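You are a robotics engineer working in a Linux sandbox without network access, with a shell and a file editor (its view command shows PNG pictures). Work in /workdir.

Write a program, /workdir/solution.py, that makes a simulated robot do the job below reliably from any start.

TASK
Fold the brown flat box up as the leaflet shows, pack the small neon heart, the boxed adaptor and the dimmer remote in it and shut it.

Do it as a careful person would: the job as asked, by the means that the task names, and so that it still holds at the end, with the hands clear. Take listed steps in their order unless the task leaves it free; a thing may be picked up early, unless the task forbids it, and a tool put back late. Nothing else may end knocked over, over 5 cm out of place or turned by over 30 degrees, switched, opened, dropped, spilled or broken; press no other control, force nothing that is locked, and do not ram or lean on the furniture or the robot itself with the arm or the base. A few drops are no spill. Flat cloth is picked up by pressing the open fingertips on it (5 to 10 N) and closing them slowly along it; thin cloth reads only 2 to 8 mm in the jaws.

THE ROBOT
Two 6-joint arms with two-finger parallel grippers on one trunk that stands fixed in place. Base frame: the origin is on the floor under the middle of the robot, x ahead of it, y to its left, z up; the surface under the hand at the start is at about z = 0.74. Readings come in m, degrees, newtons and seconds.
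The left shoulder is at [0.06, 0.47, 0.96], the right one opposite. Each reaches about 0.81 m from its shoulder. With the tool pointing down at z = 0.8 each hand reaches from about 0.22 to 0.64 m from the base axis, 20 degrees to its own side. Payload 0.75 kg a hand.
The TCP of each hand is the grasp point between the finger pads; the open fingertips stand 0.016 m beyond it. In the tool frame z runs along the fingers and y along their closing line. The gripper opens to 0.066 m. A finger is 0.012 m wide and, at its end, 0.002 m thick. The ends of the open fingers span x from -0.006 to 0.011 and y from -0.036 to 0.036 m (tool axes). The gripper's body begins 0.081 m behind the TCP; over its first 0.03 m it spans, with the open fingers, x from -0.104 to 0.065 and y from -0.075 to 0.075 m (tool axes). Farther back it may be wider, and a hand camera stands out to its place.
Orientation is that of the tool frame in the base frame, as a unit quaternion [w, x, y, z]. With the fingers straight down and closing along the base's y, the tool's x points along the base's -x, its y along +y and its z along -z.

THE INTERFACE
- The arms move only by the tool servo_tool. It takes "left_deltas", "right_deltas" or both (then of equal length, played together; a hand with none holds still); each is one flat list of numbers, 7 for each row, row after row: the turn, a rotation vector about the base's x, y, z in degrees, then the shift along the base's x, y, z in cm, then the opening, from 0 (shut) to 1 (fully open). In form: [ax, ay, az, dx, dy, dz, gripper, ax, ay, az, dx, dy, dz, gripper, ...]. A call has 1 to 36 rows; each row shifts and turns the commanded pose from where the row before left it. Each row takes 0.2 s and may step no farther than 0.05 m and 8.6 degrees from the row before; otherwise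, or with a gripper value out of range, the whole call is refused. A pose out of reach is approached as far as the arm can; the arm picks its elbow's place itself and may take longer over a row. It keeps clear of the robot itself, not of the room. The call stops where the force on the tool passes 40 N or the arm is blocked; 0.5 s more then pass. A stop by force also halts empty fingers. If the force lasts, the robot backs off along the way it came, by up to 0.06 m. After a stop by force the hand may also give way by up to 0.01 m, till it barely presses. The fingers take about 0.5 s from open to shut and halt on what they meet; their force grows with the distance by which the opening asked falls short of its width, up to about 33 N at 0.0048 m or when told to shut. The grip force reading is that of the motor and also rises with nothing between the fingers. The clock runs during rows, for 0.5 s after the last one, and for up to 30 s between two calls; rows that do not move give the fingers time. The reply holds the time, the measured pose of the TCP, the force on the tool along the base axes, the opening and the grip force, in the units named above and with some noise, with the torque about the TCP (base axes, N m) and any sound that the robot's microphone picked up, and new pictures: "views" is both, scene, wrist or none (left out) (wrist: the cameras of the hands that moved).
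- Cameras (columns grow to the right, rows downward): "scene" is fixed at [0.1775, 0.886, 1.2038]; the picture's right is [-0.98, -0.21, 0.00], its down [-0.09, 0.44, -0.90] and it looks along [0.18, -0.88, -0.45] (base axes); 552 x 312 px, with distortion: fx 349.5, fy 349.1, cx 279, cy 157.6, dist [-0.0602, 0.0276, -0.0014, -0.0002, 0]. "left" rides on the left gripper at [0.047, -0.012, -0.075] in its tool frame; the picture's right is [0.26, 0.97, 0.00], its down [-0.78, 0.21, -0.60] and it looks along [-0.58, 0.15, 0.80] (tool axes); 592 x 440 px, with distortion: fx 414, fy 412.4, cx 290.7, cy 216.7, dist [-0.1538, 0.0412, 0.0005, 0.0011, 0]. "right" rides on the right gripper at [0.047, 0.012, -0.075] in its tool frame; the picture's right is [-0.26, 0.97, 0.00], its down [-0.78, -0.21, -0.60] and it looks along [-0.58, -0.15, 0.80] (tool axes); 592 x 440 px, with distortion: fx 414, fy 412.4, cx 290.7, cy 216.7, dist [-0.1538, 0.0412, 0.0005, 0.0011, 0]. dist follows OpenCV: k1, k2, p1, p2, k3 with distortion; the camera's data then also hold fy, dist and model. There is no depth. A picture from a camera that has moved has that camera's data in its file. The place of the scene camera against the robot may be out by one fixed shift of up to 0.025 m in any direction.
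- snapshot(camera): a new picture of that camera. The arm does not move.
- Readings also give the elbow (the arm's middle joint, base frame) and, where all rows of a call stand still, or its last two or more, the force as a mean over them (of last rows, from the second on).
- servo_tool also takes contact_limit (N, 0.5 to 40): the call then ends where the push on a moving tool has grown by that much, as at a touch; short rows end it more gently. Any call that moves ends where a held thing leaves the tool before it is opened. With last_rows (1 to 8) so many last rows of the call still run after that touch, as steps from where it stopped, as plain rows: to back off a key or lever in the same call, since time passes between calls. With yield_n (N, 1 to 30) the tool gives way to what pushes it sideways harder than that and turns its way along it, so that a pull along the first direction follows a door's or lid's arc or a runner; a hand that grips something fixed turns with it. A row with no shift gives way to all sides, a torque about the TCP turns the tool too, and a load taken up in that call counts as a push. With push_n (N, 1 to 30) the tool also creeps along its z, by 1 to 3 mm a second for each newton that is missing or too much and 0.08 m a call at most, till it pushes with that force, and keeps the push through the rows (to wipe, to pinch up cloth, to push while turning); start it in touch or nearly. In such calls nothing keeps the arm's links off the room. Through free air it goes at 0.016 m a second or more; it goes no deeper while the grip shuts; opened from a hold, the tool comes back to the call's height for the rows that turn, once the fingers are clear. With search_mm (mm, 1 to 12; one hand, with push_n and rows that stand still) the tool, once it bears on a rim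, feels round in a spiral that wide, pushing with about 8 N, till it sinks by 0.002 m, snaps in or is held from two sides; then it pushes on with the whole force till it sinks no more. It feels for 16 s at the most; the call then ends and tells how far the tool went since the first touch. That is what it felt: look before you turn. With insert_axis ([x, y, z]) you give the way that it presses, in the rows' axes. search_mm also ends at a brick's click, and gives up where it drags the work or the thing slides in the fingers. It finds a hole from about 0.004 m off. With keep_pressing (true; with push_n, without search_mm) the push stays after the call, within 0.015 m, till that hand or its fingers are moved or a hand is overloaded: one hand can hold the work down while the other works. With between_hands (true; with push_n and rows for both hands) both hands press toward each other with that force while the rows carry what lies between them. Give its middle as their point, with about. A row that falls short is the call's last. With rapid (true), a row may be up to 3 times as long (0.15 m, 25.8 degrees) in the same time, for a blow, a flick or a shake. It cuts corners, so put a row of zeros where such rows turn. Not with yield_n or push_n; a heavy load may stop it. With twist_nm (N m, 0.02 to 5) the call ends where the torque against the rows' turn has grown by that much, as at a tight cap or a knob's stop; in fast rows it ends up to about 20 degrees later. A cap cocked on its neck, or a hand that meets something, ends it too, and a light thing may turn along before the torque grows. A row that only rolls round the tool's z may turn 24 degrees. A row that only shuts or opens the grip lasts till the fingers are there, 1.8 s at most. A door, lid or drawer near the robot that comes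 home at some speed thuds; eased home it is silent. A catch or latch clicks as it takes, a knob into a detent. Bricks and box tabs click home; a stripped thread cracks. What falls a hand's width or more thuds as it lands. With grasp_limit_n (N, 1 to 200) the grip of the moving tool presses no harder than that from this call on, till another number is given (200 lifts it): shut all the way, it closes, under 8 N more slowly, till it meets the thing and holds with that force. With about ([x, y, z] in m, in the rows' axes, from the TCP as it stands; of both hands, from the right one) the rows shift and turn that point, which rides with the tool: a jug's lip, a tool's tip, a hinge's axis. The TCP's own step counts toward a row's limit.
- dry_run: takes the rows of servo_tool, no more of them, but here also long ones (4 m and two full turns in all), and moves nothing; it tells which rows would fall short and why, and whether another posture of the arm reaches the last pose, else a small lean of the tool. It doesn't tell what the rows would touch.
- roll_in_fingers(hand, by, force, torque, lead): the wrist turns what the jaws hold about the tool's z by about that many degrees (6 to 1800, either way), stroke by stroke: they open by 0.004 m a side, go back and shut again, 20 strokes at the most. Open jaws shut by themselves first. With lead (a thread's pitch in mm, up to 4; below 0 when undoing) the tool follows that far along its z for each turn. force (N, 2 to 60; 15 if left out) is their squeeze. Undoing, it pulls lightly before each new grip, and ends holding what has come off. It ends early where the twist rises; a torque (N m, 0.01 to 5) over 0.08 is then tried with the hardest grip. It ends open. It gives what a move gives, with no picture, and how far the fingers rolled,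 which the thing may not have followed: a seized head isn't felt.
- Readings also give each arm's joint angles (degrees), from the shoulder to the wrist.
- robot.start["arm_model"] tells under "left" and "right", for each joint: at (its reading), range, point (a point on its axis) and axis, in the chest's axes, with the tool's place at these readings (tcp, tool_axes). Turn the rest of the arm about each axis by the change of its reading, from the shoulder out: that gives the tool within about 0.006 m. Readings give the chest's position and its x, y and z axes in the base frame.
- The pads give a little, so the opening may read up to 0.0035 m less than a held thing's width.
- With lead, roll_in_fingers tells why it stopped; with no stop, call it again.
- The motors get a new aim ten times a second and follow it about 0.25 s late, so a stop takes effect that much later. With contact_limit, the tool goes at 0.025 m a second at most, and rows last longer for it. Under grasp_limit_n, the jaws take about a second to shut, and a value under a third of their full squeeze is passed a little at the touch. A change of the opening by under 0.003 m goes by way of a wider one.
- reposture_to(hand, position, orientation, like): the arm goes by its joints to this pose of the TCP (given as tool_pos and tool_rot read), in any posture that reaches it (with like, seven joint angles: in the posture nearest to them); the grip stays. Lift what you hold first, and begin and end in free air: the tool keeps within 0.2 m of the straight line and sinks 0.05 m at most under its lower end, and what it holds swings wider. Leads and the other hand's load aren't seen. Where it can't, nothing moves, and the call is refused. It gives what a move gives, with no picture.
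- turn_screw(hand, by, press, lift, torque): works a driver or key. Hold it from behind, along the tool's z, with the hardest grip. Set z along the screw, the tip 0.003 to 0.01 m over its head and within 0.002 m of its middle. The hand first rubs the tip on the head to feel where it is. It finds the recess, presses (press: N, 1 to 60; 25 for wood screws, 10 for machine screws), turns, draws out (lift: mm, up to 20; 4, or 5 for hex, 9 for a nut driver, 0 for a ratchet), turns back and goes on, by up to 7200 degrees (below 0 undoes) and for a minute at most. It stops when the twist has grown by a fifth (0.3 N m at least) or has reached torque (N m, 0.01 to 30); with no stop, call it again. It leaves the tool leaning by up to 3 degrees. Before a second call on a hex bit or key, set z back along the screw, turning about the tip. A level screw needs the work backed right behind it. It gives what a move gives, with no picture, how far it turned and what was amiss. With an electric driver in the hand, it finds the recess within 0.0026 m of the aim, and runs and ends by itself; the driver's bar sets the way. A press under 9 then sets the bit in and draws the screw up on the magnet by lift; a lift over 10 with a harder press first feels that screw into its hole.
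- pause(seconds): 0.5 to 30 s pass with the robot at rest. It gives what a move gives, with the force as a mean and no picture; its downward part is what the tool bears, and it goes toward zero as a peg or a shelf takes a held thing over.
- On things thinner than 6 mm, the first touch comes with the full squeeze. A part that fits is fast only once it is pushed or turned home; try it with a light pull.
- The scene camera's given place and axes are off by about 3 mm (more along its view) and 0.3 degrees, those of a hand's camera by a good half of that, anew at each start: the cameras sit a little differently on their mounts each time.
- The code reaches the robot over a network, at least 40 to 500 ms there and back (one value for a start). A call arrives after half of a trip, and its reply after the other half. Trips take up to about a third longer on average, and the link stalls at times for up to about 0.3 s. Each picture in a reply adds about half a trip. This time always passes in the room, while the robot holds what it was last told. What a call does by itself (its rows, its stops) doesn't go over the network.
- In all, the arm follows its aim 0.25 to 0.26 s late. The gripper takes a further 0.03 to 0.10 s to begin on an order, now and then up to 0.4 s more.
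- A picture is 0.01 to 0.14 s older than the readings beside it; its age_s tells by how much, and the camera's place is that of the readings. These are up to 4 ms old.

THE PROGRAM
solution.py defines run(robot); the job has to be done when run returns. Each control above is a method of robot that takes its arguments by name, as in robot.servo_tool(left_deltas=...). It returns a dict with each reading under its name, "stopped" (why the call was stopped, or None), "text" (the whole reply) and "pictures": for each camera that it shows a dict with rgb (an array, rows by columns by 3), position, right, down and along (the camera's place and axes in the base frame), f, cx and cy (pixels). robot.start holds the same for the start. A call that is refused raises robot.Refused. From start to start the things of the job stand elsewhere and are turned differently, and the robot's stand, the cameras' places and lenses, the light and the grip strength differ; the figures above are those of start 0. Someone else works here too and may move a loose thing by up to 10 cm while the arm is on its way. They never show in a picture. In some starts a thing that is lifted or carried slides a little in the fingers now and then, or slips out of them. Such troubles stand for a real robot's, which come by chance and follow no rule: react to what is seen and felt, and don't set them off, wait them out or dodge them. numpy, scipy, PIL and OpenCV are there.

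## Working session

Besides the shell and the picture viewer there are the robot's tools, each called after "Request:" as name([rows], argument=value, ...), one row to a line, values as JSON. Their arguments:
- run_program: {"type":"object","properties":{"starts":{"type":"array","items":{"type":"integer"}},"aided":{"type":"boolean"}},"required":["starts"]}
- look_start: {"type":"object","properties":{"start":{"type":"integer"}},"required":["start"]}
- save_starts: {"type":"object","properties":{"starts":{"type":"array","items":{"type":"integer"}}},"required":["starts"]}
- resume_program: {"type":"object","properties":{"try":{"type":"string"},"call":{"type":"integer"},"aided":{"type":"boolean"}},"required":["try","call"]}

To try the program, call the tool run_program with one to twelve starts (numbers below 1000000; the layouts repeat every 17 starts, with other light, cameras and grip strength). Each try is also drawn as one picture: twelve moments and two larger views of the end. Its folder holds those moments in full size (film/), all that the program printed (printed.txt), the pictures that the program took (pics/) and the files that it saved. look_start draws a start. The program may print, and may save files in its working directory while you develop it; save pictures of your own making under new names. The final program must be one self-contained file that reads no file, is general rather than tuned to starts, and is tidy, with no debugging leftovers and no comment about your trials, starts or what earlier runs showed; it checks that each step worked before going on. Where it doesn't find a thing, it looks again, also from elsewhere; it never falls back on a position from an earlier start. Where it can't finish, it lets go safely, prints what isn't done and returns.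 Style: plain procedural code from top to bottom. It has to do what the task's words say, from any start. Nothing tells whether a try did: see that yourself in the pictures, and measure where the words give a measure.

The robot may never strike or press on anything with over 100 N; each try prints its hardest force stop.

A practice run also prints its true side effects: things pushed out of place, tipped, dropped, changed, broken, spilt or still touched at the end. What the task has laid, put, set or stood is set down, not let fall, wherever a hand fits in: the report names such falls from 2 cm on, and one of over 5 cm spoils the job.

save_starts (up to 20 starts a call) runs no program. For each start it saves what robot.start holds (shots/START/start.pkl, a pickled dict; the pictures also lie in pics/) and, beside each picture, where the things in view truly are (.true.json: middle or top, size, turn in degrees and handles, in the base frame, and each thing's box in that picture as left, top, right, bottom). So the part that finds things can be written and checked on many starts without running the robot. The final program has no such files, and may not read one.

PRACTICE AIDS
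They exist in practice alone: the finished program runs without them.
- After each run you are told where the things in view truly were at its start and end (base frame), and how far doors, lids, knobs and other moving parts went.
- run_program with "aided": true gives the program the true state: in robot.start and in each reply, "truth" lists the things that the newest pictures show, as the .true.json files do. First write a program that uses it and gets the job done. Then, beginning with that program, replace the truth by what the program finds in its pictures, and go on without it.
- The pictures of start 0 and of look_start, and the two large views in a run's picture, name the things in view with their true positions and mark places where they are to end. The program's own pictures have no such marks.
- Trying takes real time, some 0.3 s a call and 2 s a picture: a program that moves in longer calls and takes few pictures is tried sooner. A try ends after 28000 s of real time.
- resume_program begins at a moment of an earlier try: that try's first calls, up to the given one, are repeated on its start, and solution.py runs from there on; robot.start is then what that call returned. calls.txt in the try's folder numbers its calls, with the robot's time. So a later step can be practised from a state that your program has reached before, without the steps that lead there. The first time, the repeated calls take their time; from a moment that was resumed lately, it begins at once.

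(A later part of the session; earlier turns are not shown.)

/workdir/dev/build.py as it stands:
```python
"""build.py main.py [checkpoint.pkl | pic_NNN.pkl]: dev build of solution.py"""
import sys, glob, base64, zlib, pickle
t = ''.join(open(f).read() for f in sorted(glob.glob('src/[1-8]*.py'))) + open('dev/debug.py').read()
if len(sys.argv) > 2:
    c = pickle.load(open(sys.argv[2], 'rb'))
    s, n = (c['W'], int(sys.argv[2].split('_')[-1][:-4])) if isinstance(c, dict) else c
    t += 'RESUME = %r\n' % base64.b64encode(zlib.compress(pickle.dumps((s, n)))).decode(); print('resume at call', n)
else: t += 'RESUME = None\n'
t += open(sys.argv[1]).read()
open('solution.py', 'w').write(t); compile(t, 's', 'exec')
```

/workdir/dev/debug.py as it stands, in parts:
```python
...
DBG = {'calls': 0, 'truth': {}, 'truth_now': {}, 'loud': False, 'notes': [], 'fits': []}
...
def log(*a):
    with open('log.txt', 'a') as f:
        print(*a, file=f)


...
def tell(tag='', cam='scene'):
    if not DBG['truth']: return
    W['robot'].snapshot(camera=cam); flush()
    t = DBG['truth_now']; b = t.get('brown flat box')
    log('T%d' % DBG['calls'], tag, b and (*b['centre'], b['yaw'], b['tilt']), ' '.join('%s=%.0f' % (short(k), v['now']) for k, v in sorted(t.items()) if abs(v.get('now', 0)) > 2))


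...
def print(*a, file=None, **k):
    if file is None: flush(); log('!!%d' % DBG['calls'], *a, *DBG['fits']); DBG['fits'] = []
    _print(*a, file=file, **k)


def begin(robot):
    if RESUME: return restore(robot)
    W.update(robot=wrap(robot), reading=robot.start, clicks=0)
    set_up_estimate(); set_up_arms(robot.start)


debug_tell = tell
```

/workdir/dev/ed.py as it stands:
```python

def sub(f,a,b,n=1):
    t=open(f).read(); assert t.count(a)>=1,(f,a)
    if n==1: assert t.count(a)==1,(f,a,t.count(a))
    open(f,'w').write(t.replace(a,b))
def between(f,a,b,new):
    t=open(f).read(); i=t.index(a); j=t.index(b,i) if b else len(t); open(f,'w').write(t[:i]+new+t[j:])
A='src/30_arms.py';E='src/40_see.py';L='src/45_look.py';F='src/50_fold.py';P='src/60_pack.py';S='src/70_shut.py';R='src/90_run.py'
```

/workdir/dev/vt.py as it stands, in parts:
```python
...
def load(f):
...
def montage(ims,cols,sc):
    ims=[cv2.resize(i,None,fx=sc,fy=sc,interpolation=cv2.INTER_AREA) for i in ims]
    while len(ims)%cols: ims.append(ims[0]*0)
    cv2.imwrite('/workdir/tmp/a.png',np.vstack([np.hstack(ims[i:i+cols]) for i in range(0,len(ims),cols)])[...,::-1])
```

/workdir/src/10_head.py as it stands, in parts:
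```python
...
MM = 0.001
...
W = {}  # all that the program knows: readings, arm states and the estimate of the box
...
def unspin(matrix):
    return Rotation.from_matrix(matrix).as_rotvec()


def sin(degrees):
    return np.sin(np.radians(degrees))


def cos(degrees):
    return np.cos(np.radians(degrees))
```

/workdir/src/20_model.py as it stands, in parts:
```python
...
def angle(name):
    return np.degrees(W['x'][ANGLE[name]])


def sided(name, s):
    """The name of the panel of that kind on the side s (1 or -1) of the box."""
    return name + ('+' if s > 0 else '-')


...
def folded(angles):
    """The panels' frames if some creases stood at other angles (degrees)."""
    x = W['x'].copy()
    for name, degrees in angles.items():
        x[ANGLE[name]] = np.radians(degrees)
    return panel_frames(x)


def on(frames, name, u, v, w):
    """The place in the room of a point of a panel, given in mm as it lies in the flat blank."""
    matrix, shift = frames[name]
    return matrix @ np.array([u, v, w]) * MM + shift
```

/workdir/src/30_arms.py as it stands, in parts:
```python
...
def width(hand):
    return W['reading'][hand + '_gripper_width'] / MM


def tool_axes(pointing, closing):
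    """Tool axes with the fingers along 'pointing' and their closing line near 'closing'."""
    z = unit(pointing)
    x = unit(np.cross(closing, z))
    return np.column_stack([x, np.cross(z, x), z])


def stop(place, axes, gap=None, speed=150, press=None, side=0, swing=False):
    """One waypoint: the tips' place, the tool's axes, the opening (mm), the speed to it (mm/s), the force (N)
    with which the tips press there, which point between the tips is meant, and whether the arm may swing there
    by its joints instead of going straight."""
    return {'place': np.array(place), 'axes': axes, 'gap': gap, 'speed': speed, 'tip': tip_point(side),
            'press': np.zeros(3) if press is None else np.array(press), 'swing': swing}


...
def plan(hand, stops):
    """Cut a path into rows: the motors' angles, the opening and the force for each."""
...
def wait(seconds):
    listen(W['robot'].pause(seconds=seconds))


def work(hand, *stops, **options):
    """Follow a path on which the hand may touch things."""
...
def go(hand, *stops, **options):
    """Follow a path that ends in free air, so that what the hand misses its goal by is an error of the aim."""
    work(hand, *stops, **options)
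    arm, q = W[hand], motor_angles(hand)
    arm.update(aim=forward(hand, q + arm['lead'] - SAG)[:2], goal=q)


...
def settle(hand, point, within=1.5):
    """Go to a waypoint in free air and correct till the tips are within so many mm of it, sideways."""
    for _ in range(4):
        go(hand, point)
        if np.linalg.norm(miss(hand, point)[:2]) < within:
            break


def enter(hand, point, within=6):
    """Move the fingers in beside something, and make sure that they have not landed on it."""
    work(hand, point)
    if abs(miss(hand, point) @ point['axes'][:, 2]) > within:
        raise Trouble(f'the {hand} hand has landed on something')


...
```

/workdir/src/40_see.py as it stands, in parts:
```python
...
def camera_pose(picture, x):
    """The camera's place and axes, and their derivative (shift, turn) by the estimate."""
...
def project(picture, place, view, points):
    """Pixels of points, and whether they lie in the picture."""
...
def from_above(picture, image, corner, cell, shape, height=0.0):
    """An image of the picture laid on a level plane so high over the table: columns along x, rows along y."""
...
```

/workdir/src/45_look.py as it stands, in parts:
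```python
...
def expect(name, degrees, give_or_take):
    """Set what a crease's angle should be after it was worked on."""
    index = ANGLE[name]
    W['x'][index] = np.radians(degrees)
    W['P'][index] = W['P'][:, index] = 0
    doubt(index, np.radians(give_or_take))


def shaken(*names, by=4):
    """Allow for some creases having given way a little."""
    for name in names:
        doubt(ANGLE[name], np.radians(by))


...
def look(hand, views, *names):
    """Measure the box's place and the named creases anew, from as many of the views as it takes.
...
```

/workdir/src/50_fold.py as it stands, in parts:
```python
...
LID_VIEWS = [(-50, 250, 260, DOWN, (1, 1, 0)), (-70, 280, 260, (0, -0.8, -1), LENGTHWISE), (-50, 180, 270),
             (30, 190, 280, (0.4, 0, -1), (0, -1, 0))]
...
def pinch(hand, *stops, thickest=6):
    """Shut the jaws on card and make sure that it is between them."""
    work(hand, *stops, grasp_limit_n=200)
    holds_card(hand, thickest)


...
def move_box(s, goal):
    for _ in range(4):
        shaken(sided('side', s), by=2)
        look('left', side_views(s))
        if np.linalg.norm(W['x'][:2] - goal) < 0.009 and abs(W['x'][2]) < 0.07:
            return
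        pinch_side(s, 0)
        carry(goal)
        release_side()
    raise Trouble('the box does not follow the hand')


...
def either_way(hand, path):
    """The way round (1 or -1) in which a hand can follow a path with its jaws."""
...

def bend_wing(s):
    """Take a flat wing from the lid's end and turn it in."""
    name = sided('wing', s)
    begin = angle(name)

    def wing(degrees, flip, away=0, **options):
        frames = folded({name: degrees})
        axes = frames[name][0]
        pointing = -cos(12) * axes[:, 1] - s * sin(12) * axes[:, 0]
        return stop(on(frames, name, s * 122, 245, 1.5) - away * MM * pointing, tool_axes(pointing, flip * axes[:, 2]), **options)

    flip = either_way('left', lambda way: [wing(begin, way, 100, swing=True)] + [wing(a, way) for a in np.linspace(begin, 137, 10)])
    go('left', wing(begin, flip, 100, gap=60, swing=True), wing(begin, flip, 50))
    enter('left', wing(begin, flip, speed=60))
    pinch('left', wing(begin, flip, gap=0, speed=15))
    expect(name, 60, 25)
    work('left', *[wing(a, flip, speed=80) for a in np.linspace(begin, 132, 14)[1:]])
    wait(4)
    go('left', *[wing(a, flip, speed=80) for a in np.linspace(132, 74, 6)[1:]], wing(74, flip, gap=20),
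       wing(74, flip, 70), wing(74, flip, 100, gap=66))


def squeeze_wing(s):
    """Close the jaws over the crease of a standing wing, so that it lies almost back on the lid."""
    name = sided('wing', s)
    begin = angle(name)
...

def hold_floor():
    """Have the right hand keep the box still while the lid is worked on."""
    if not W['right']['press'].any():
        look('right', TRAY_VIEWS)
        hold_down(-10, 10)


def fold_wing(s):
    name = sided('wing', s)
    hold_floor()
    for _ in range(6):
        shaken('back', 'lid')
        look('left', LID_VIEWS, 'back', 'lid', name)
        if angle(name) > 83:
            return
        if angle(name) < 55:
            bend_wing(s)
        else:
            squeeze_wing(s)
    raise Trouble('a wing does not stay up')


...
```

```bash
cd /workdir; cat dev/x1.py; python3 - <<'E'
import pickle
s=pickle.load(open('shots/5/start.pkl','rb'))
print(s['arm_model']['left']['range'], s['arm_model']['left']['point'])
E
```

```text
def probe(hand, base, places):
    tcp, axes = W[hand]['aim']; rows = []
    for p in base + places:
        t = p['place'] - p['axes'] @ p['tip']
        rows += [*np.degrees(unspin(p['axes'] @ axes.T)), *((t - tcp) * 100), min(1, p['gap'] / 66)]; tcp, axes = t, p['axes']
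    return W['robot'].dry_run(**{hand + '_deltas': [float(v) for v in rows]})['text']
def run(robot):
    begin(robot); W['reading'] = robot.start
    for closing, a, b in (((-1, 0, 0), 0, 0), ((-1, 0, 0), 0, 20), ((-1, 0, 0), 8, 10), ((-1, 0, 0), 8, 30), ((-1, 1, 0), 0, 0), ((-1, 1, 0), 8, 20), ((0, 1, 0), 10, 35), ((0, 1, 0), 20, 35)):
        A = tool_axes(along(np.tan(np.radians(a)), -np.tan(np.radians(b)), -1), along(*closing)); out = []
        for v, w in ((-76, 57), (-76, 75), (-70, 95), (-45, 95), (-20, 110), (-76, 130)):
            us = list(range(-140, -49, 10))
            t = probe('left', [stop(at(-110, 20, 140), A, 4)], [stop(at(u, v, w), A, 4) for u in us])
            m = re.search(r'short: row ([\d, ]+)', t); bad = [int(k) for k in re.findall(r'\d+', m[1])] if m else []
            out.append(''.join('x' if i + 2 in bad else '.' for i in range(len(us))))
        log(closing, a, b, *out)
[[-175.0, 175.0], [-104.0, 70.0], [0.0, 0.0], [2.0, 178.0], [-175.0, 175.0], [-105.0, 126.0], [-175.0, 175.0]] [[0.06, 0.47, -0.048], [0.06, 0.47, 0.0], [0.06, 0.47, 0.0], [0.1386, 0.4504, 0.2949], [0.3314, 0.4022, 0.2729], [0.4278, 0.3781, 0.2618], [0.4257, 0.3788, 0.1571]]
```

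View /workdir/runs/062_start5/film.png

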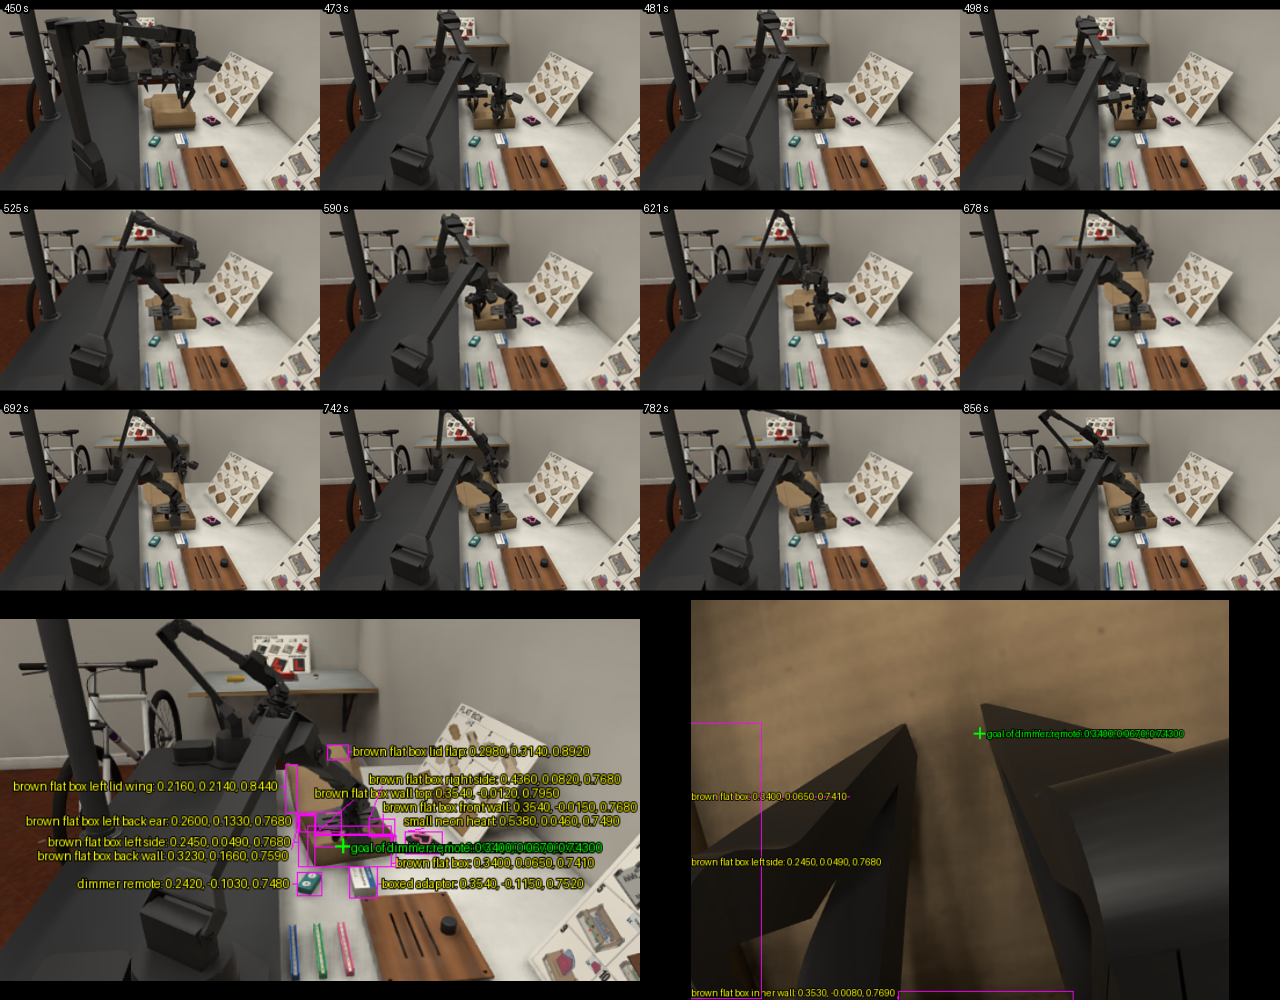

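```bash
cd /workdir
cat > dev/x2.py <<'E'
def probe(hand, stops):
    tcp, axes = W[hand]['aim']; rows = []
    for p in stops:
        t = p['place'] - p['axes'] @ p['tip']
        rows += [*np.degrees(unspin(p['axes'] @ axes.T)), *((t - tcp) * 100), min(1, (p['gap'] or 0) / 66)]; tcp, axes = t, p['axes']
    return W['robot'].dry_run(**{hand + '_deltas': [float(v) for v in rows]})['text']
def wing(s, degrees, flip, away=0, tilt=14, u=129, v=249, **options):
    name = sided('wing', s)
    frames = folded({name: degrees})
    axes = frames[name][0]
    pointing = -cos(tilt) * axes[:, 1] - s * sin(tilt) * axes[:, 0]
    return stop(on(frames, name, s * u, v, 1.5) - away * MM * pointing, tool_axes(pointing, flip * axes[:, 2]), **options)
def bend(s, top, **k):
    name = sided('wing', s); begin = angle(name)
    w = lambda *a, **o: wing(s, *a, **o, **k)
    flip = either_way('left', lambda way: [w(begin, way, 70, swing=True)] + [w(a, way) for a in np.linspace(begin, top + 3, 10)])
    go('left', w(begin, flip, 70, gap=50, swing=True)); settle('left', w(begin, flip, 35), 2)
    enter('left', w(begin, flip, speed=60))
    pinch('left', w(begin, flip, gap=0, speed=15))
    expect(name, 80, 25)
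    work('left', *[w(a, flip, speed=80) for a in np.linspace(begin, 130, 13)[1:]]); tell('130')
    work('left', *[w(a, flip, speed=80) for a in np.linspace(130, top, 3)[1:]]); tell('top')
    wait(6); tell('held %.1f flip %d' % (width('left'), flip))
    go('left', *[w(a, flip, speed=80) for a in np.linspace(top, 84, 6)[1:]], w(84, flip, gap=20), w(84, flip, 50), w(84, flip, 80, gap=66))
    shaken('back', 'lid'); look('left', LID_VIEWS, 'back', 'lid', name)
def run(robot):
    begin(robot); DBG['loud'] = True
    look('left', LID_VIEWS, 'back', 'lid')
    x0 = W['x'].copy()
    for x, y, yaw in ((.345, .07, 0), (.35, .09, 0), (.36, .09, 0), (.37, .09, 0), (.35, .09, -10), (.36, .13, 0), (.36, .13, -10)):
        W['x'][:3] = x, y, np.radians(yaw); out = []
        for flip in (-1, 1):
            path = [wing(-1, 0, flip, d, gap=50) for d in (100, 70, 35, 0)] + [wing(-1, a, flip, gap=0) for a in range(15, 151, 15)] + [wing(-1, 84, flip, d, gap=30) for d in (0, 50, 80)]
            try: plan('left', [dict(path[0], swing=True)] + path[1:]); ok = 'P'
            except Trouble: ok = '-'
            t = probe('left', path)
            m = re.search(r'short: row ([\d, ]+)', t); bad = [int(k) for k in re.findall(r'\d+', m[1])] if m else []
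            out.append(ok + ''.join('x' if i + 1 in bad else '.' for i in range(len(path))))
        log(x, y, yaw, *out)
    W['x'] = x0
    bend(1, 150)
E
python3 dev/build.py dev/x2.py runs/062_start5/ck_7.pkl
```

```text
resume at call 344
```

Request:
resume_program(try="062_start5", call=344, aided=true)

```text
start 5: the program ran to its end; ended at 688 s after 29 calls; force stops 0; side effects: order box is still touched; picture: runs/063_start5/film.png
truly, at the start (base frame, m): brown flat box middle [0.328, 0.222, 0.741], turned -36.0 degrees; small neon heart middle [0.538, 0.046, 0.749], turned 112.0 degrees; brown flat box inside top [0.329, 0.223, 0.743], turned -36.0 degrees; boxed adaptor middle [0.353, -0.083, 0.752], turned -92.0 degrees; dimmer remote middle [0.247, -0.056, 0.748], turned -119.0 degrees; brown flat box lid middle [0.453, 0.392, 0.741], turned to 0.0 degrees (shut 90.0, open 0.0); brown flat box right front ear middle [0.365, 0.062, 0.741], turned to -0.0 degrees (shut 90.0, open 0.0); brown flat box back wall middle [0.392, 0.309, 0.741], turned to -0.0 degrees (shut 90.0, open 0.0); brown flat box left lid wing middle [0.364, 0.461, 0.741], turned to 0.0 degrees (shut 90.0, open 0.0); brown flat box lid flap middle [0.511, 0.472, 0.741], turned to 0.0 degrees (shut 90.0, open 0.0); brown flat box right lid wing middle [0.545, 0.329, 0.741], turned to 0.0 degrees (shut 90.0, open 0.0); brown flat box left back ear middle [0.292, 0.381, 0.741], turned to 0.0 degrees (shut 90.0, open 0.0); brown flat box inner wall middle [0.23, 0.086, 0.741], turned to -0.0 degrees (shut 90.0, open 0.0); brown flat box right back ear middle [0.491, 0.236, 0.741], turned to 0.0 degrees (shut 90.0, open 0.0); brown flat box wall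 top middle [0.247, 0.11, 0.741], turned to -0.0 degrees (shut 90.0, open 0.0); brown flat box front wall middle [0.265, 0.134, 0.741], turned to -0.0 degrees (shut 90.0, open 0.0)
truly, at the end (base frame, m): brown flat box middle [0.346, 0.069, 0.741], turned -1.0 degrees; small neon heart middle [0.538, 0.046, 0.749], turned 112.0 degrees; brown flat box inside top [0.346, 0.071, 0.743], turned -1.0 degrees; boxed adaptor middle [0.354, -0.115, 0.752], turned -90.0 degrees; dimmer remote middle [0.242, -0.103, 0.748], turned -117.0 degrees; brown flat box inner wall middle [0.345, -0.005, 0.769], turned to 92.0 degrees (shut 90.0, open 0.0); brown flat box front wall middle [0.345, -0.012, 0.768], turned to 89.5 degrees (shut 90.0, open 0.0); brown flat box wall top middle [0.345, -0.009, 0.795], turned to 87.2 degrees (shut 90.0, open 0.0); brown flat box left side middle [0.25, 0.07, 0.768], turned to 89.9 degrees (shut 90.0, open 0.0); brown flat box left back ear middle [0.28, 0.15, 0.768], turned to 86.9 degrees (shut 90.0, open 0.0); brown flat box back wall middle [0.347, 0.171, 0.759], turned to 41.1 degrees (shut 90.0, open 0.0); brown flat box right side middle [0.443, 0.069, 0.768], turned to 89.0 degrees (shut 90.0, open 0.0); brown flat box right front ear middle [0.413, -0.01, 0.768], turned to 89.6 degrees (shut 90.0, open 0.0); brown flat box right back ear middle [0.415, 0.149, 0.768], turned to 85.4 degrees (shut 90.0, open 0.0); brown flat box lid flap middle [0.349, 0.319, 0.896], turned to -8.4 degrees (shut 90.0, open 0.0); brown flat box lid middle [0.348, 0.246, 0.83], turned to 3.0 degrees (shut 90.0, open 0.0)
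truly, parts that move: brown flat box lid turns from 90 (shut) to 0 (open) degrees: 0 at the start, -3.5 to 16.9 on the way, 3 at the end; brown flat box right front ear turns from 90 (shut) to 0 (open) degrees: -0 at the start, -0 to 92.2 on the way, 89.6 at the end; brown flat box back wall turns from 90 (shut) to 0 (open) degrees: -0 at the start, -1.7 to 90.5 on the way, 41.1 at the end; brown flat box left lid wing turns from 90 (shut) to 0 (open) degrees: 0 at the start, 0 to 0.3 on the way, 0.3 at the end; brown flat box lid flap turns from 90 (shut) to 0 (open) degrees: 0 at the start, -20 to 1.2 on the way, -8.4 at the end; brown flat box right lid wing turns from 90 (shut) to 0 (open) degrees: 0 at the start, -0.2 to 145.2 on the way, 85.6 at the end; brown flat box left back ear turns from 90 (shut) to 0 (open) degrees: 0 at the start, 0 to 86.9 on the way, 86.9 at the end; brown flat box inner wall turns from 90 (shut) to 0 (open) degrees: -0 at the start, -0 to 107.8 on the way, 92 at the end
```

```bash
cd /workdir; dev/lg 063
```

```text
--- runs/063_start5
#345 t650 l [-49.1 249.3 256.2] e[ 0.9 -0.7 -3.8] F[-3.  0. -1.] w65.5 N0 
L346 t650 (0.354 0.070 -1) e(7 1 0) back=41/41 lid=6/5 l207:1.00
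0.345 0.07 0 P................. -xxxxxx...........
0.35 0.09 0 P................. -xxxxxx...........
0.36 0.09 0 P................. -xxxxxx...........
0.37 0.09 0 P................. -xxxxxx...........
0.35 0.09 -10 P................. -xxxxxx...........
0.36 0.13 0 P................. -xxxxxx...........
0.36 0.13 -10 P................. -xxxxxxx..........
#347 t660 l [143.8 251.  160.1] e[-2.2  2.7 -7.1] F[-4.  0. -1.] w50.7 N0 
#348 t661 l [138.1 224.6 141.9] e[ 0.6 -0.1 -0.9] F[ 5. -1. -2.] w50.7 N0 
#349 t662 l [127.5 202.3 117.8] e[-1.5  1.1 -0.5] F[0. 1. 2.] w50.7 N0 
#350 t664 l [127.7 201.6 117.4] e[-1.3  0.4 -0.9] F[1. 2. 3.] w2.0 N32 
    jaws 2.0
#351 t669 l [ 67.4 179.7 140.1] e[-1.1 -1.2  2.2] F[ 6. -4. -5.] w2.0 N33 
T352 130 (0.347, 0.069, 0.741, -1.0, 0) back=46 be+=86 be-=87 front=90 fre+=90 inner=92 side+=89 side-=90 top=87 wing+=130
#353 t671 l [ 60.1 187.9 133. ] e[-0.2 -0.   1.9] F[ 6. -3. -6.] w2.3 N33 
T354 top (0.346, 0.069, 0.741, -1.0, 0) back=46 be+=86 be-=87 flap=-20 front=90 fre+=90 inner=92 lid=-2 side+=89 side-=90 top=87 wing+=145
T356 held 2.7 flip 1 (0.346, 0.07, 0.741, 0.0, 0) back=46 be+=86 be-=87 flap=-20 front=90 fre+=90 inner=92 lid=-3 side+=89 side-=90 top=87 wing+=145
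#357 t683 l [ 98.7 215.3 219.1] e[0.6 0.5 6.2] F[ 0.  0. -1.] w65.9 N0 
#358 t688 l [-51.4 248.8 264. ] e[-1.4 -1.2  4. ] F[ 2. -1.  0.] w65.9 N0 
L359 t688 (0.352 0.072 -0) e(6 3 1) back=42/41 lid=-0/3 flap=0/-8 wing+=85 l189:0.97
```

```bash
cd /workdir; cp src/50_fold.py tmp/50_fold_062.py; python3 - <<'E'
exec(open('dev/ed.py').read())
between(F,'def bend_wing(s):','def hold_floor():','''def bend_wing(s):
    """Take a wing from the lid's end and turn it in till it lies almost back on the lid."""
    name = sided('wing', s)
    begin, slant = angle(name), 22

    def wing(degrees, flip, away=0, **options):
        frames = folded({name: degrees})
        axes = frames[name][0]
        pointing = -cos(slant) * axes[:, 1] - s * sin(slant) * axes[:, 0]
        return stop(on(frames, name, s * 129, 250, 1.5) - away * MM * pointing, tool_axes(pointing, flip * axes[:, 2]), **options)

    flip = either_way('left', lambda way: [wing(begin, way, 60, swing=True)] + [wing(a, way) for a in np.linspace(begin, 155, 10)])
    go('left', wing(begin, flip, 60, gap=50, swing=True))
    settle('left', wing(begin, flip, 35), 2)
    enter('left', wing(begin, flip, speed=60))
    pinch('left', wing(begin, flip, gap=0, speed=15))
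    expect(name, 80, 25)
    work('left', *[wing(a, flip, speed=80) for a in np.linspace(begin, 152, 15)[1:]])
    wait(7)
    debug_tell('held %.1f' % width('left'))
    go('left', *[wing(a, flip, speed=80) for a in np.linspace(152, 85, 6)[1:]], wing(85, flip, gap=20),
       wing(85, flip, 50), wing(85, flip, 80, gap=66))


''')
sub(F,'''    for _ in range(6):
        shaken('back', 'lid')
        look('left', LID_VIEWS, 'back', 'lid', name)
        if angle(name) > 83:
            return
        if angle(name) < 55:
            bend_wing(s)
        else:
            squeeze_wing(s)
''','''    for _ in range(4):
        shaken('back', 'lid', 'flap')
        look('left', LID_VIEWS, 'back', 'lid', name)
        if angle(name) > 83:
            return
        bend_wing(s)
''')
E
python3 dev/build.py dev/k2.py runs/062_start5/ck_7.pkl
```

```text
resume at call 344
```

Request:
resume_program(try="062_start5", call=344, aided=true)

```text
start 5: the program ran to its end; ended at 838 s after 78 calls; force stops 0; side effects: none; picture: runs/064_start5/film.png
truly, at the start (base frame, m): brown flat box middle [0.328, 0.222, 0.741], turned -36.0 degrees; small neon heart middle [0.538, 0.046, 0.749], turned 112.0 degrees; brown flat box inside top [0.329, 0.223, 0.743], turned -36.0 degrees; boxed adaptor middle [0.353, -0.083, 0.752], turned -92.0 degrees; dimmer remote middle [0.247, -0.056, 0.748], turned -119.0 degrees; brown flat box lid middle [0.453, 0.392, 0.741], turned to 0.0 degrees (shut 90.0, open 0.0); brown flat box right front ear middle [0.365, 0.062, 0.741], turned to -0.0 degrees (shut 90.0, open 0.0); brown flat box back wall middle [0.392, 0.309, 0.741], turned to -0.0 degrees (shut 90.0, open 0.0); brown flat box left lid wing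 middle [0.364, 0.461, 0.741], turned to 0.0 degrees (shut 90.0, open 0.0); brown flat box lid flap middle [0.511, 0.472, 0.741], turned to 0.0 degrees (shut 90.0, open 0.0); brown flat box right lid wing middle [0.545, 0.329, 0.741], turned to 0.0 degrees (shut 90.0, open 0.0); brown flat box left back ear middle [0.292, 0.381, 0.741], turned to 0.0 degrees (shut 90.0, open 0.0); brown flat box inner wall middle [0.23, 0.086, 0.741], turned to -0.0 degrees (shut 90.0, open 0.0); brown flat box right back ear middle [0.491, 0.236, 0.741], turned to 0.0 degrees (shut 90.0, open 0.0); brown flat box wall top middle [0.247, 0.11, 0.741], turned to -0.0 degrees (shut 90.0, open 0.0); brown flat box front wall middle [0.265, 0.134, 0.741], turned to -0.0 degrees (shut 90.0, open 0.0)
truly, at the end (base frame, m): brown flat box middle [0.345, 0.043, 0.741], turned -4.0 degrees; small neon heart middle [0.538, 0.046, 0.749], turned 112.0 degrees; boxed adaptor middle [0.354, -0.115, 0.752], turned -90.0 degrees; dimmer remote middle [0.242, -0.103, 0.748], turned -117.0 degrees; brown flat box wall top middle [0.34, -0.036, 0.795], turned to 88.0 degrees (shut 90.0, open 0.0); brown flat box front wall middle [0.34, -0.039, 0.768], turned to 89.5 degrees (shut 90.0, open 0.0); brown flat box inner wall middle [0.34, -0.032, 0.769], turned to 91.3 degrees (shut 90.0, open 0.0); brown flat box lid flap middle [0.34, -0.028, 0.77], turned to 87.0 degrees (shut 90.0, open 0.0); brown flat box right front ear middle [0.407, -0.04, 0.768], turned to 89.6 degrees (shut 90.0, open 0.0); brown flat box lid middle [0.345, 0.049, 0.793], turned to 92.9 degrees (shut 90.0, open 0.0); brown flat box left lid wing middle [0.252, 0.052, 0.773], turned to 88.1 degrees (shut 90.0, open 0.0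); brown flat box left side middle [0.248, 0.049, 0.768], turned to 89.8 degrees (shut 90.0, open 0.0); brown flat box right lid wing middle [0.437, 0.04, 0.773], turned to 88.0 degrees (shut 90.0, open 0.0); brown flat box right side middle [0.441, 0.037, 0.768], turned to 89.4 degrees (shut 90.0, open 0.0); brown flat box left back ear middle [0.283, 0.125, 0.768], turned to 89.5 degrees (shut 90.0, open 0.0); brown flat box back wall middle [0.35, 0.125, 0.768], turned to 88.2 degrees (shut 90.0, open 0.0)
truly, parts that move: brown flat box lid turns from 90 (shut) to 0 (open) degrees: 0 at the start, -0.5 to 92.9 on the way, 92.9 at the end; brown flat box right front ear turns from 90 (shut) to 0 (open) degrees: -0 at the start, -0 to 90.7 on the way, 89.6 at the end; brown flat box back wall turns from 90 (shut) to 0 (open) degrees: -0 at the start, -0 to 90.5 on the way, 88.2 at the end; brown flat box left lid wing turns from 90 (shut) to 0 (open) degrees: 0 at the start, 0 to 151.1 on the way, 88.1 at the end; brown flat box lid flap turns from 90 (shut) to 0 (open) degrees: 0 at the start, -29.7 to 115 on the way, 87 at the end; brown flat box right lid wing turns from 90 (shut) to 0 (open) degrees: 0 at the start, -0.2 to 149.1 on the way, 88 at the end; brown flat box left back ear turns from 90 (shut) to 0 (open) degrees: 0 at the start, 0 to 90.1 on the way, 89.5 at the end; brown flat box inner wall turns from 90 (shut) to 0 (open) degrees: -0 at the start, -0 to 92.4 on the way, 91.3 at the end
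```

```bash
cd /workdir; dev/lg 064
```

```text
--- runs/064_start5
== 7 344 t649
>> wings
L346 t650 (0.354 0.071 -1) e(7 2 0) back=41/41 lid=5/5 wing+=-0 l207:1.00
    jaws 2.0
T353 held 2.0 (0.346, 0.069, 0.741, -1.0, 0) back=45 be-=87 flap=-16 front=90 fre+=90 inner=92 side+=89 side-=90 top=87 wing+=149
L356 t685 (0.354 0.071 -0) e(8 2 1) back=41/42 lid=5/5 wing+=87 l198:0.99
L358 t687 (0.354 0.072 -0) e(8 3 1) back=41/42 lid=5/5 wing-=0 l210:1.00
    jaws 2.0
T368 held 2.0 (0.346, 0.069, 0.741, -1.0, 0) back=35 be-=87 flap=-30 front=90 fre+=90 inner=92 lid=10 side+=89 side-=90 top=87 wing-=151
L371 t721 (0.353 0.071 -1) e(8 2 -0) back=38/38 lid=5 wing-=87/86 l188:1.00
L373 t723 (0.353 0.072 -1) e(8 3 -0) back=38/38 lid=5/4 flap=1/1 l194:0.99
    jaws 2.0
L381 t744 (0.353 0.072 -1) e(7 3 1) back=41/42 lid=6/5 flap=49/51 l251:1.00
== 8 382 t747
>> pack
== 9 382 t747
>> shut
L387 t754 (0.352 0.069 -1) e(7 2 1) back=40/41 lid=6/5 l255:1.00
L390 t760 (0.352 0.068 -1) e(7 1 1) r150:0.99
T396 behind (0.346, 0.061, 0.742, -2.0, 0) back=90 be+=90 be-=90 flap=50 front=90 fre+=90 fre-=90 inner=92 lid=49 top=87 wing+=88
L399 t789 (0.351 0.058 -1) e(6 1 1) lid=47/47 flap=48/50 r158:0.95
T403 bent (0.347, 0.063, 0.741, -1.0, 0) back=90 be+=90 be-=90 flap=112 front=90 fre+=90 inner=92 lid=59 top=87 wing+=88 wing-=88
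T405 in (0.347, 0.063, 0.741, -1.0, 0) back=90 be+=90 be-=90 flap=115 front=90 fre+=90 fre-=90 inner=92 lid=81 top=87 wing+=88
T407 let (0.345, 0.059, 0.741, -2.0, 0) back=87 be+=89 be-=89 flap=92 front=90 fre+=90 fre-=90 inner=92 lid=86 top=87 wing+=88
L412 t811 (0.351 0.058 -1) e(6 -0 1) flap=70/89 r129:0.99
L421 t837 (0.351 0.044 -3) e(6 1 1) flap=70/87 r121:0.99
== 10 421 t837
>> end
T422 end (0.345, 0.043, 0.741, -4.0, 0) back=88 be-=90 flap=87 front=90 fre+=90 inner=91 lid=93 side+=89 side-=90 top=88 wing+=88 wing-=88
```

```bash
cd /workdir
cat > dev/it0.py <<'E'
exec(open('/workdir/dev/vt.py').read())
import os
def item_pics():
    out=[]
    for d in sorted(glob.glob('/workdir/runs/05[45]_*')):
        fs=sorted(glob.glob(d+'/pic_*.pkl'))
        r=[f for f in fs if pickle.load(open(f,'rb'))['picture']['hand']=='right']
        out.append((d,r))
    return out
if __name__=='__main__':
    ims=[]
    for d,r in item_pics():
        print(d,[os.path.basename(f)[4:7] for f in r])
    for d,r in item_pics()[:3]:
        for f in r[5:10]:
            p,xt,t=load(f); ims.append(p['rgb'])
    montage(ims,5,0.62)
    print({k:v for k,v in t.items() if 'heart' in k or 'adaptor' in k or 'remote' in k})
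E
python3 dev/it0.py
```

```text
/workdir/runs/054_start13 ['171', '173', '175', '177', '179', '181', '183', '185', '187', '189', '251']
/workdir/runs/054_start4 ['162', '164', '166', '168', '170', '172', '174', '176', '178', '180', '241']
/workdir/runs/054_start5 []
/workdir/runs/054_start7 ['165', '167', '169', '171', '173', '175', '177', '179', '181', '183', '244']
/workdir/runs/055_start13 ['154', '156', '158', '160', '162', '164', '166', '168', '170', '172', '232', '234', '265', '273', '290', '298', '310', '318']
/workdir/runs/055_start4 ['151', '153', '155', '157', '159', '161', '163', '165', '167', '169', '228', '255', '263', '277', '286', '301', '309', '320', '328', '336', '347']
/workdir/runs/055_start5 ['146', '148', '150', '152', '154', '156', '158', '160', '162', '222', '251', '259', '273', '282', '294', '302', '310', '322', '330']
{'small neon heart': {'name': 'small neon heart', 'centre': [0.578, -0.184, 0.749], 'size': [0.075, 0.058, 0.018], 'yaw': 95.0, 'tilt': 0, 'foot_top_z': [0.74, 0.758]}, 'boxed adaptor': {'name': 'boxed adaptor', 'centre': [0.445, -0.15, 0.752], 'size': [0.078, 0.046, 0.024], 'yaw': -106.0, 'tilt': 0, 'foot_top_z': [0.74, 0.764]}, 'dimmer remote': {'name': 'dimmer remote', 'centre': [0.322, -0.143, 0.748], 'size': [0.062, 0.034, 0.016], 'yaw': -102.0, 'tilt': 0, 'foot_top_z': [0.74, 0.756]}}
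```

View /workdir/tmp/a.png

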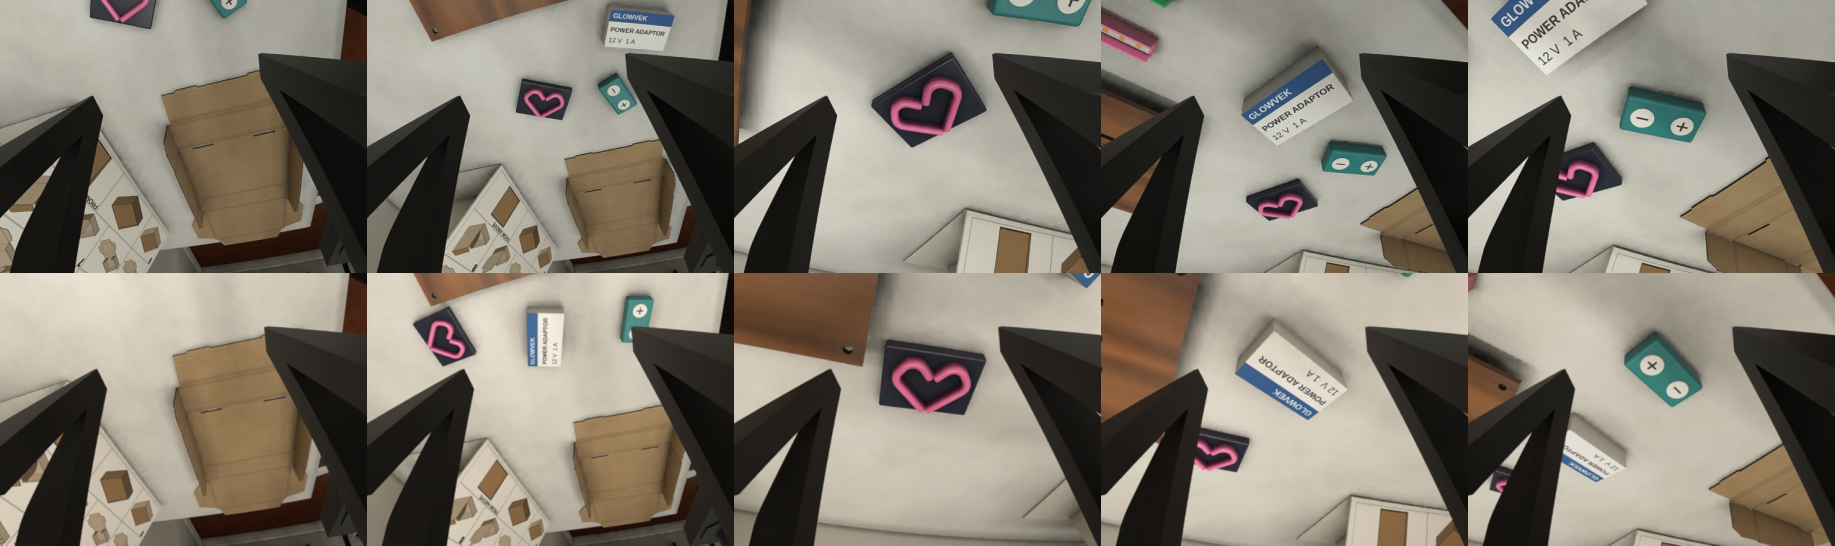

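```bash
cd /workdir; cat > dev/it1.py <<'E'
exec(open('/workdir/dev/it0.py').read().split("if __name__")[0])
import json
NAMES=('small neon heart','boxed adaptor','dimmer remote')
def crop(p,place,view,t,h,cell=0.0005,n=(160,200)):
    r,c=np.indices(n); a=(c-n[1]/2)*cell; b=(n[0]/2-r)*cell; y=np.radians(t['yaw'])
    pts=np.stack([t['centre'][0]+a*np.cos(y)-b*np.sin(y),t['centre'][1]+a*np.sin(y)+b*np.cos(y),np.full(n,0.74+h)],-1)
    px,seen=project(p,place,view,pts); px[~seen]=-10
    return cv2.remap(p['rgb'],px.astype('f4'),None,cv2.INTER_LINEAR),seen.mean()
if __name__=='__main__':
    ims=[]
    sizes={n:set() for n in NAMES}
    for k in range(17):
        st=pickle.load(open('shots/%d/start.pkl'%k,'rb'))
        T={t['name']:t for f in glob.glob('shots/%d/pics/*.true.json'%k) for t in json.load(open(f))['things']}
        for n in NAMES:
            if n not in T: ims.append(np.zeros((100,120,3),'u1')); continue
            sizes[n].add(tuple(T[n]['size']))
            best=None
            for cam in ('right','left','scene'):
                p=st['pictures'][cam]
                im,s=crop(p,np.array(p['position']),np.column_stack([p['right'],p['down'],p['along']]),T[n],T[n]['size'][2],0.0014,(100,120))
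                if best is None or s>best[1]+0.2: best=(im,s)
            ims.append(best[0])
    print(sizes)
    montage(ims,12,1); A=cv2.imread('tmp/a.png')
    ims=[]
    for d,r in item_pics()[:4]:
        for f,n,h in zip(r[7:10],NAMES,(0.010,0.024,0.014)):
            p,xt,t=load(f); pl,v,_=camera_pose(p,W['x']); im=crop(p,pl,v,t[n],h,0.00025,(320,480))[0]
            for g in range(0,480,40): im[::4,g]=(255,255,0)
            for g in range(0,320,40): im[g,::4]=(255,255,0)
            ims.append(im)
    montage(ims[:6],3,1); B=cv2.imread('tmp/a.png'); cv2.imwrite('tmp/a.png',np.vstack([A,B]))
E
python3 dev/it1.py
```

```text
{'small neon heart': {(0.075, 0.058, 0.018)}, 'boxed adaptor': {(0.078, 0.046, 0.024)}, 'dimmer remote': {(0.062, 0.034, 0.016)}}
```

View /workdir/tmp/a.png

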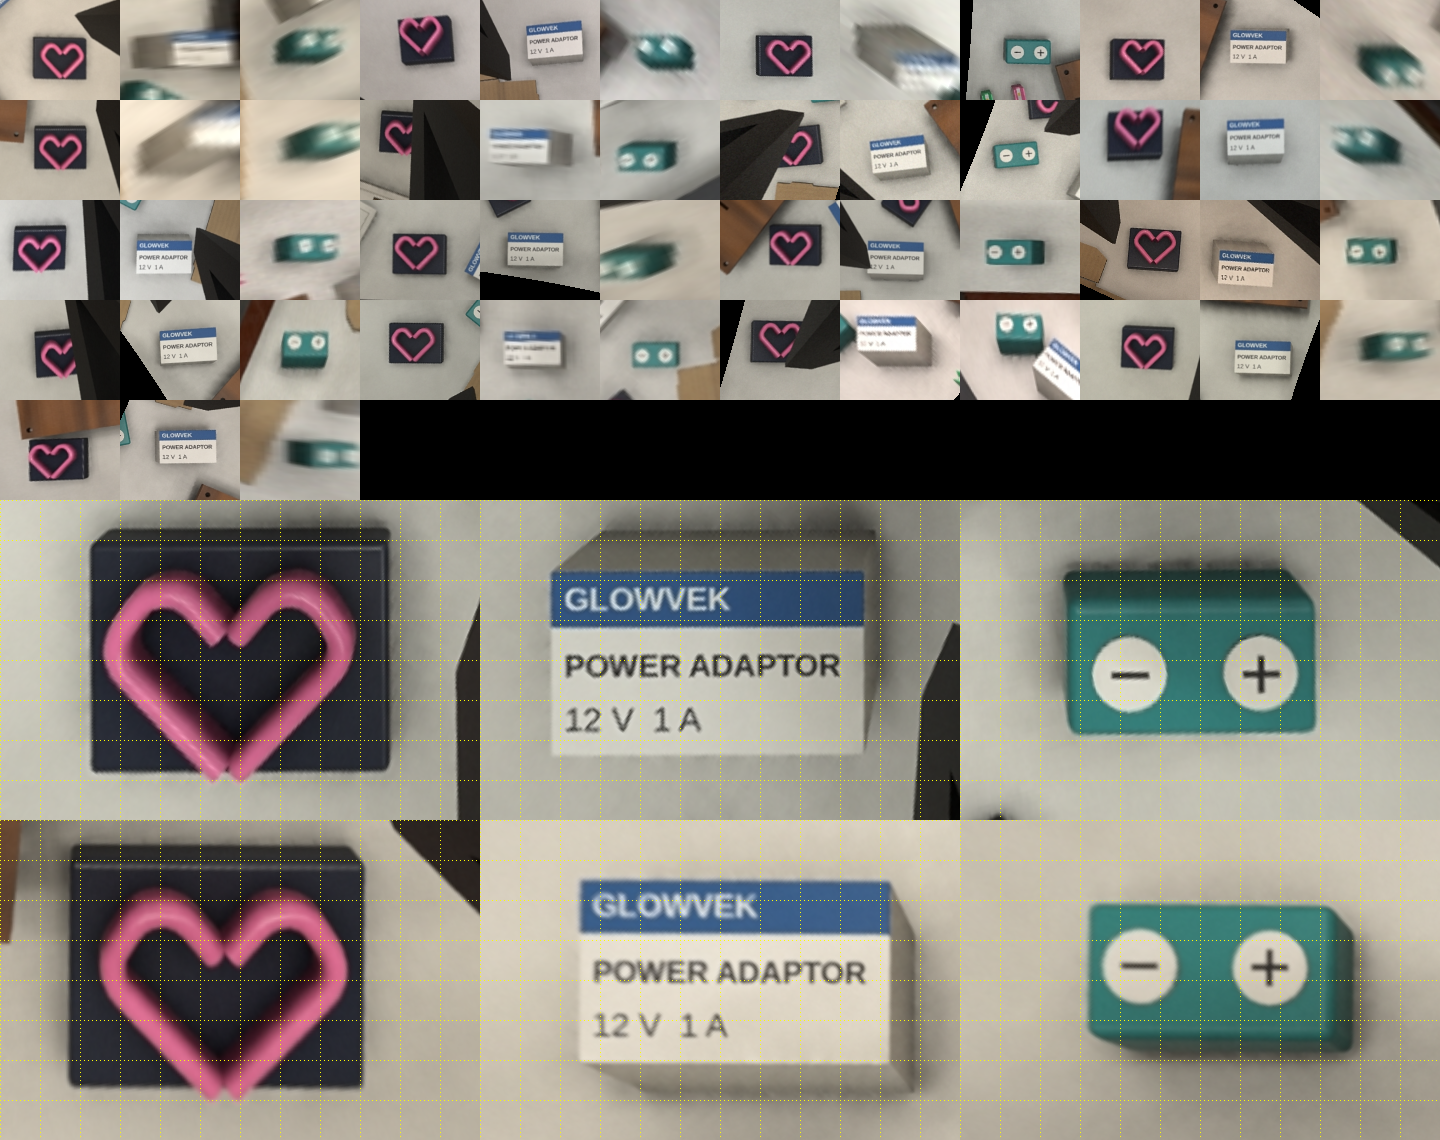

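```bash
cd /workdir; cat > src/55_items.py <<'E'


# ---------------------------------------------------------------- seeing the things to pack
# Each thing: length and width (mm), the height of its pattern, the colour channel that is strong in the pattern,
# the one that is weak, and its place in the box.

THINGS = {
    'neon heart': {'size': (75, 58), 'top': 14, 'colour': (0, 1), 'goal': (-8, 24)},
    'boxed adaptor': {'size': (78, 46), 'top': 24, 'colour': (2, 0), 'goal': (54, -16)},
    'dimmer remote': {'size': (62, 34), 'top': 15, 'colour': (1, 0), 'goal': (-61, -22)}}
HEART = [(2, -24), (24, -2), (28, 5), (27, 12), (22, 19), (15, 21), (9, 18), (2, 11)]


def make_pattern(name):
    """Weights for colour and for dark print, at 2 px per mm, that sum to 1 over the thing's top seen from above."""
    colour, window, ink = np.zeros((3, 241, 241), 'f4')

    def pixel(x, y):
        return round(120 + 2 * x), round(120 + 2 * y)

    def patch(image, x0, y0, x1, y1, value=1):
        cv2.rectangle(image, pixel(x0, y0), pixel(x1, y1), value, -1)

    if name == 'neon heart':
        cv2.polylines(colour, [np.array([pixel(s * x, y) for x, y in HEART]) for s in (1, -1)], False, 1, 14)
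        patch(window, -40, -32, 40, 32)
    elif name == 'boxed adaptor':
        patch(colour, -39, 9, 39, 23)
        patch(colour, -36, 13, 6, 19, 0.7)
        patch(window, -46, -23, 46, 30)
        patch(ink, -36, -4, 34, 2)
        patch(ink, -36, 6, 34, 7, -1)
        patch(ink, -36, -9, 34, -6, -1)
    else:
        patch(colour, -31, -17, 31, 17)
        patch(window, -38, -24, 38, 24, 0.25)
        patch(window, -31, -17, 31, 17)
        for x in (-16.5, 16.5):
            cv2.circle(colour, pixel(x, 0), 19, 0, -1)
            cv2.circle(window, pixel(x, 0), 19, 2, -1)
    return np.dstack([(2 * colour - window) / np.sum(colour * (2 * colour - window)), 0.3 * ink / max(1, np.sum(ink > 0))])


PATTERNS = {name: make_pattern(name) for name in THINGS}


def thing_evidence(picture, name):
    """For each pixel how far it has the colour of a thing's pattern, and how far it is dark print."""
    strong, weak = THINGS[name]['colour']
    light = np.log(picture['colour'] + 0.03)
    colour = np.clip((light[..., strong] - light[..., weak] - 0.2) / 0.2, 0, 1) * (light[..., 2] - light[..., 1] > -0.25)
    ink = np.clip(cv2.morphologyEx(light.mean(2), cv2.MORPH_BLACKHAT, np.ones((15, 15))) / 0.3, 0, 1)
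    return np.dstack([colour, ink]) * picture['free'][..., None]


def best_match(picture, name, evidence, middle, reach, cell, yaws):
    """The score, place and yaw at which a thing's pattern fits best within reach (m) of a place."""
    half, margin = round(reach / cell), round(0.055 / cell)
    corner = middle - (half + margin) * cell
    above = from_above(picture, evidence, corner, cell, (2 * (half + margin) + 1,) * 2, THINGS[name]['top'] * MM)
    scale = 0.5 * MM / cell
    pattern, best = cv2.GaussianBlur(PATTERNS[name], (0, 0), 0.5 / scale) / scale ** 2, (-1,)
    for yaw in yaws:
        warp = cv2.getRotationMatrix2D((120, 120), -yaw, scale) + [[0, 0, margin - 120]]
        scores = cv2.matchTemplate(above, cv2.warpAffine(pattern, warp, (2 * margin + 1,) * 2), cv2.TM_CCORR)
        _, score, _, where = cv2.minMaxLoc(scores)
        best = max(best, (score, *(middle + (np.array(where) - half) * cell), yaw))
    return best[0], np.array(best[1:3]), best[3]


def spot(picture, name, middle=(0.42, -0.03), reach=0.36):
    """Find a thing in a picture: how well it matches (1 at best), its middle and its yaw."""
    evidence = thing_evidence(picture, name)
    _, place, yaw = best_match(picture, name, evidence, np.array(middle), reach, 2 * MM, range(0, 360, 6))
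    return best_match(picture, name, evidence, place, 4 * MM, 0.5 * MM, yaw + np.arange(-5., 6))
E
cat > dev/it2.py <<'E'
exec(open('/workdir/dev/it0.py').read().split("if __name__")[0])
FULL={'neon heart':'small neon heart','boxed adaptor':'boxed adaptor','dimmer remote':'dimmer remote'}
def check(f,p=None,t=None):
    if p is None: p,xt,t=load(f)
    out=[]
    for n in THINGS:
        s,pl,y=spot(p,n); tt=t.get(FULL[n])
        if tt:
            e=(pl-tt['centre'][:2])*1000; ey=(y-tt['yaw']+180)%360-180
            if n=='dimmer remote': ey=(ey+90)%180-90
            out.append('%.2f (%4.0f %4.0f %4.0f)'%(s,*e,ey) if np.hypot(*e)<30 else '%.2f  MISS           '%s)
        else: out.append('%.2f  -              '%s)
    print(f[-22:],*out,sep=' | ')
if __name__=='__main__':
    t0=time.time()
    for d,r in item_pics()[:4]:
        for f in r[4:10]: check(f)
    print(time.time()-t0)
E
python3 dev/it2.py
```

```text
Traceback (most recent call last):
  File "/workdir/dev/it2.py", line 17, in <module>
    for f in r[4:10]: check(f)
                      ~~~~~^^^
  File "/workdir/dev/it2.py", line 7, in check
    s,pl,y=spot(p,n); tt=t.get(FULL[n])
           ~~~~^^^^^
  File "<string>", line 1346, in spot
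  File "<string>", line 1337, in best_match
cv2.error: OpenCV(4.12.0) /io/opencv/modules/imgproc/src/templmatch.cpp:1168: error: (-215:Assertion failed) (depth == CV_8U || depth == CV_32F) && type == _templ.type() && _img.dims() <= 2 in function 'matchTemplate'
```

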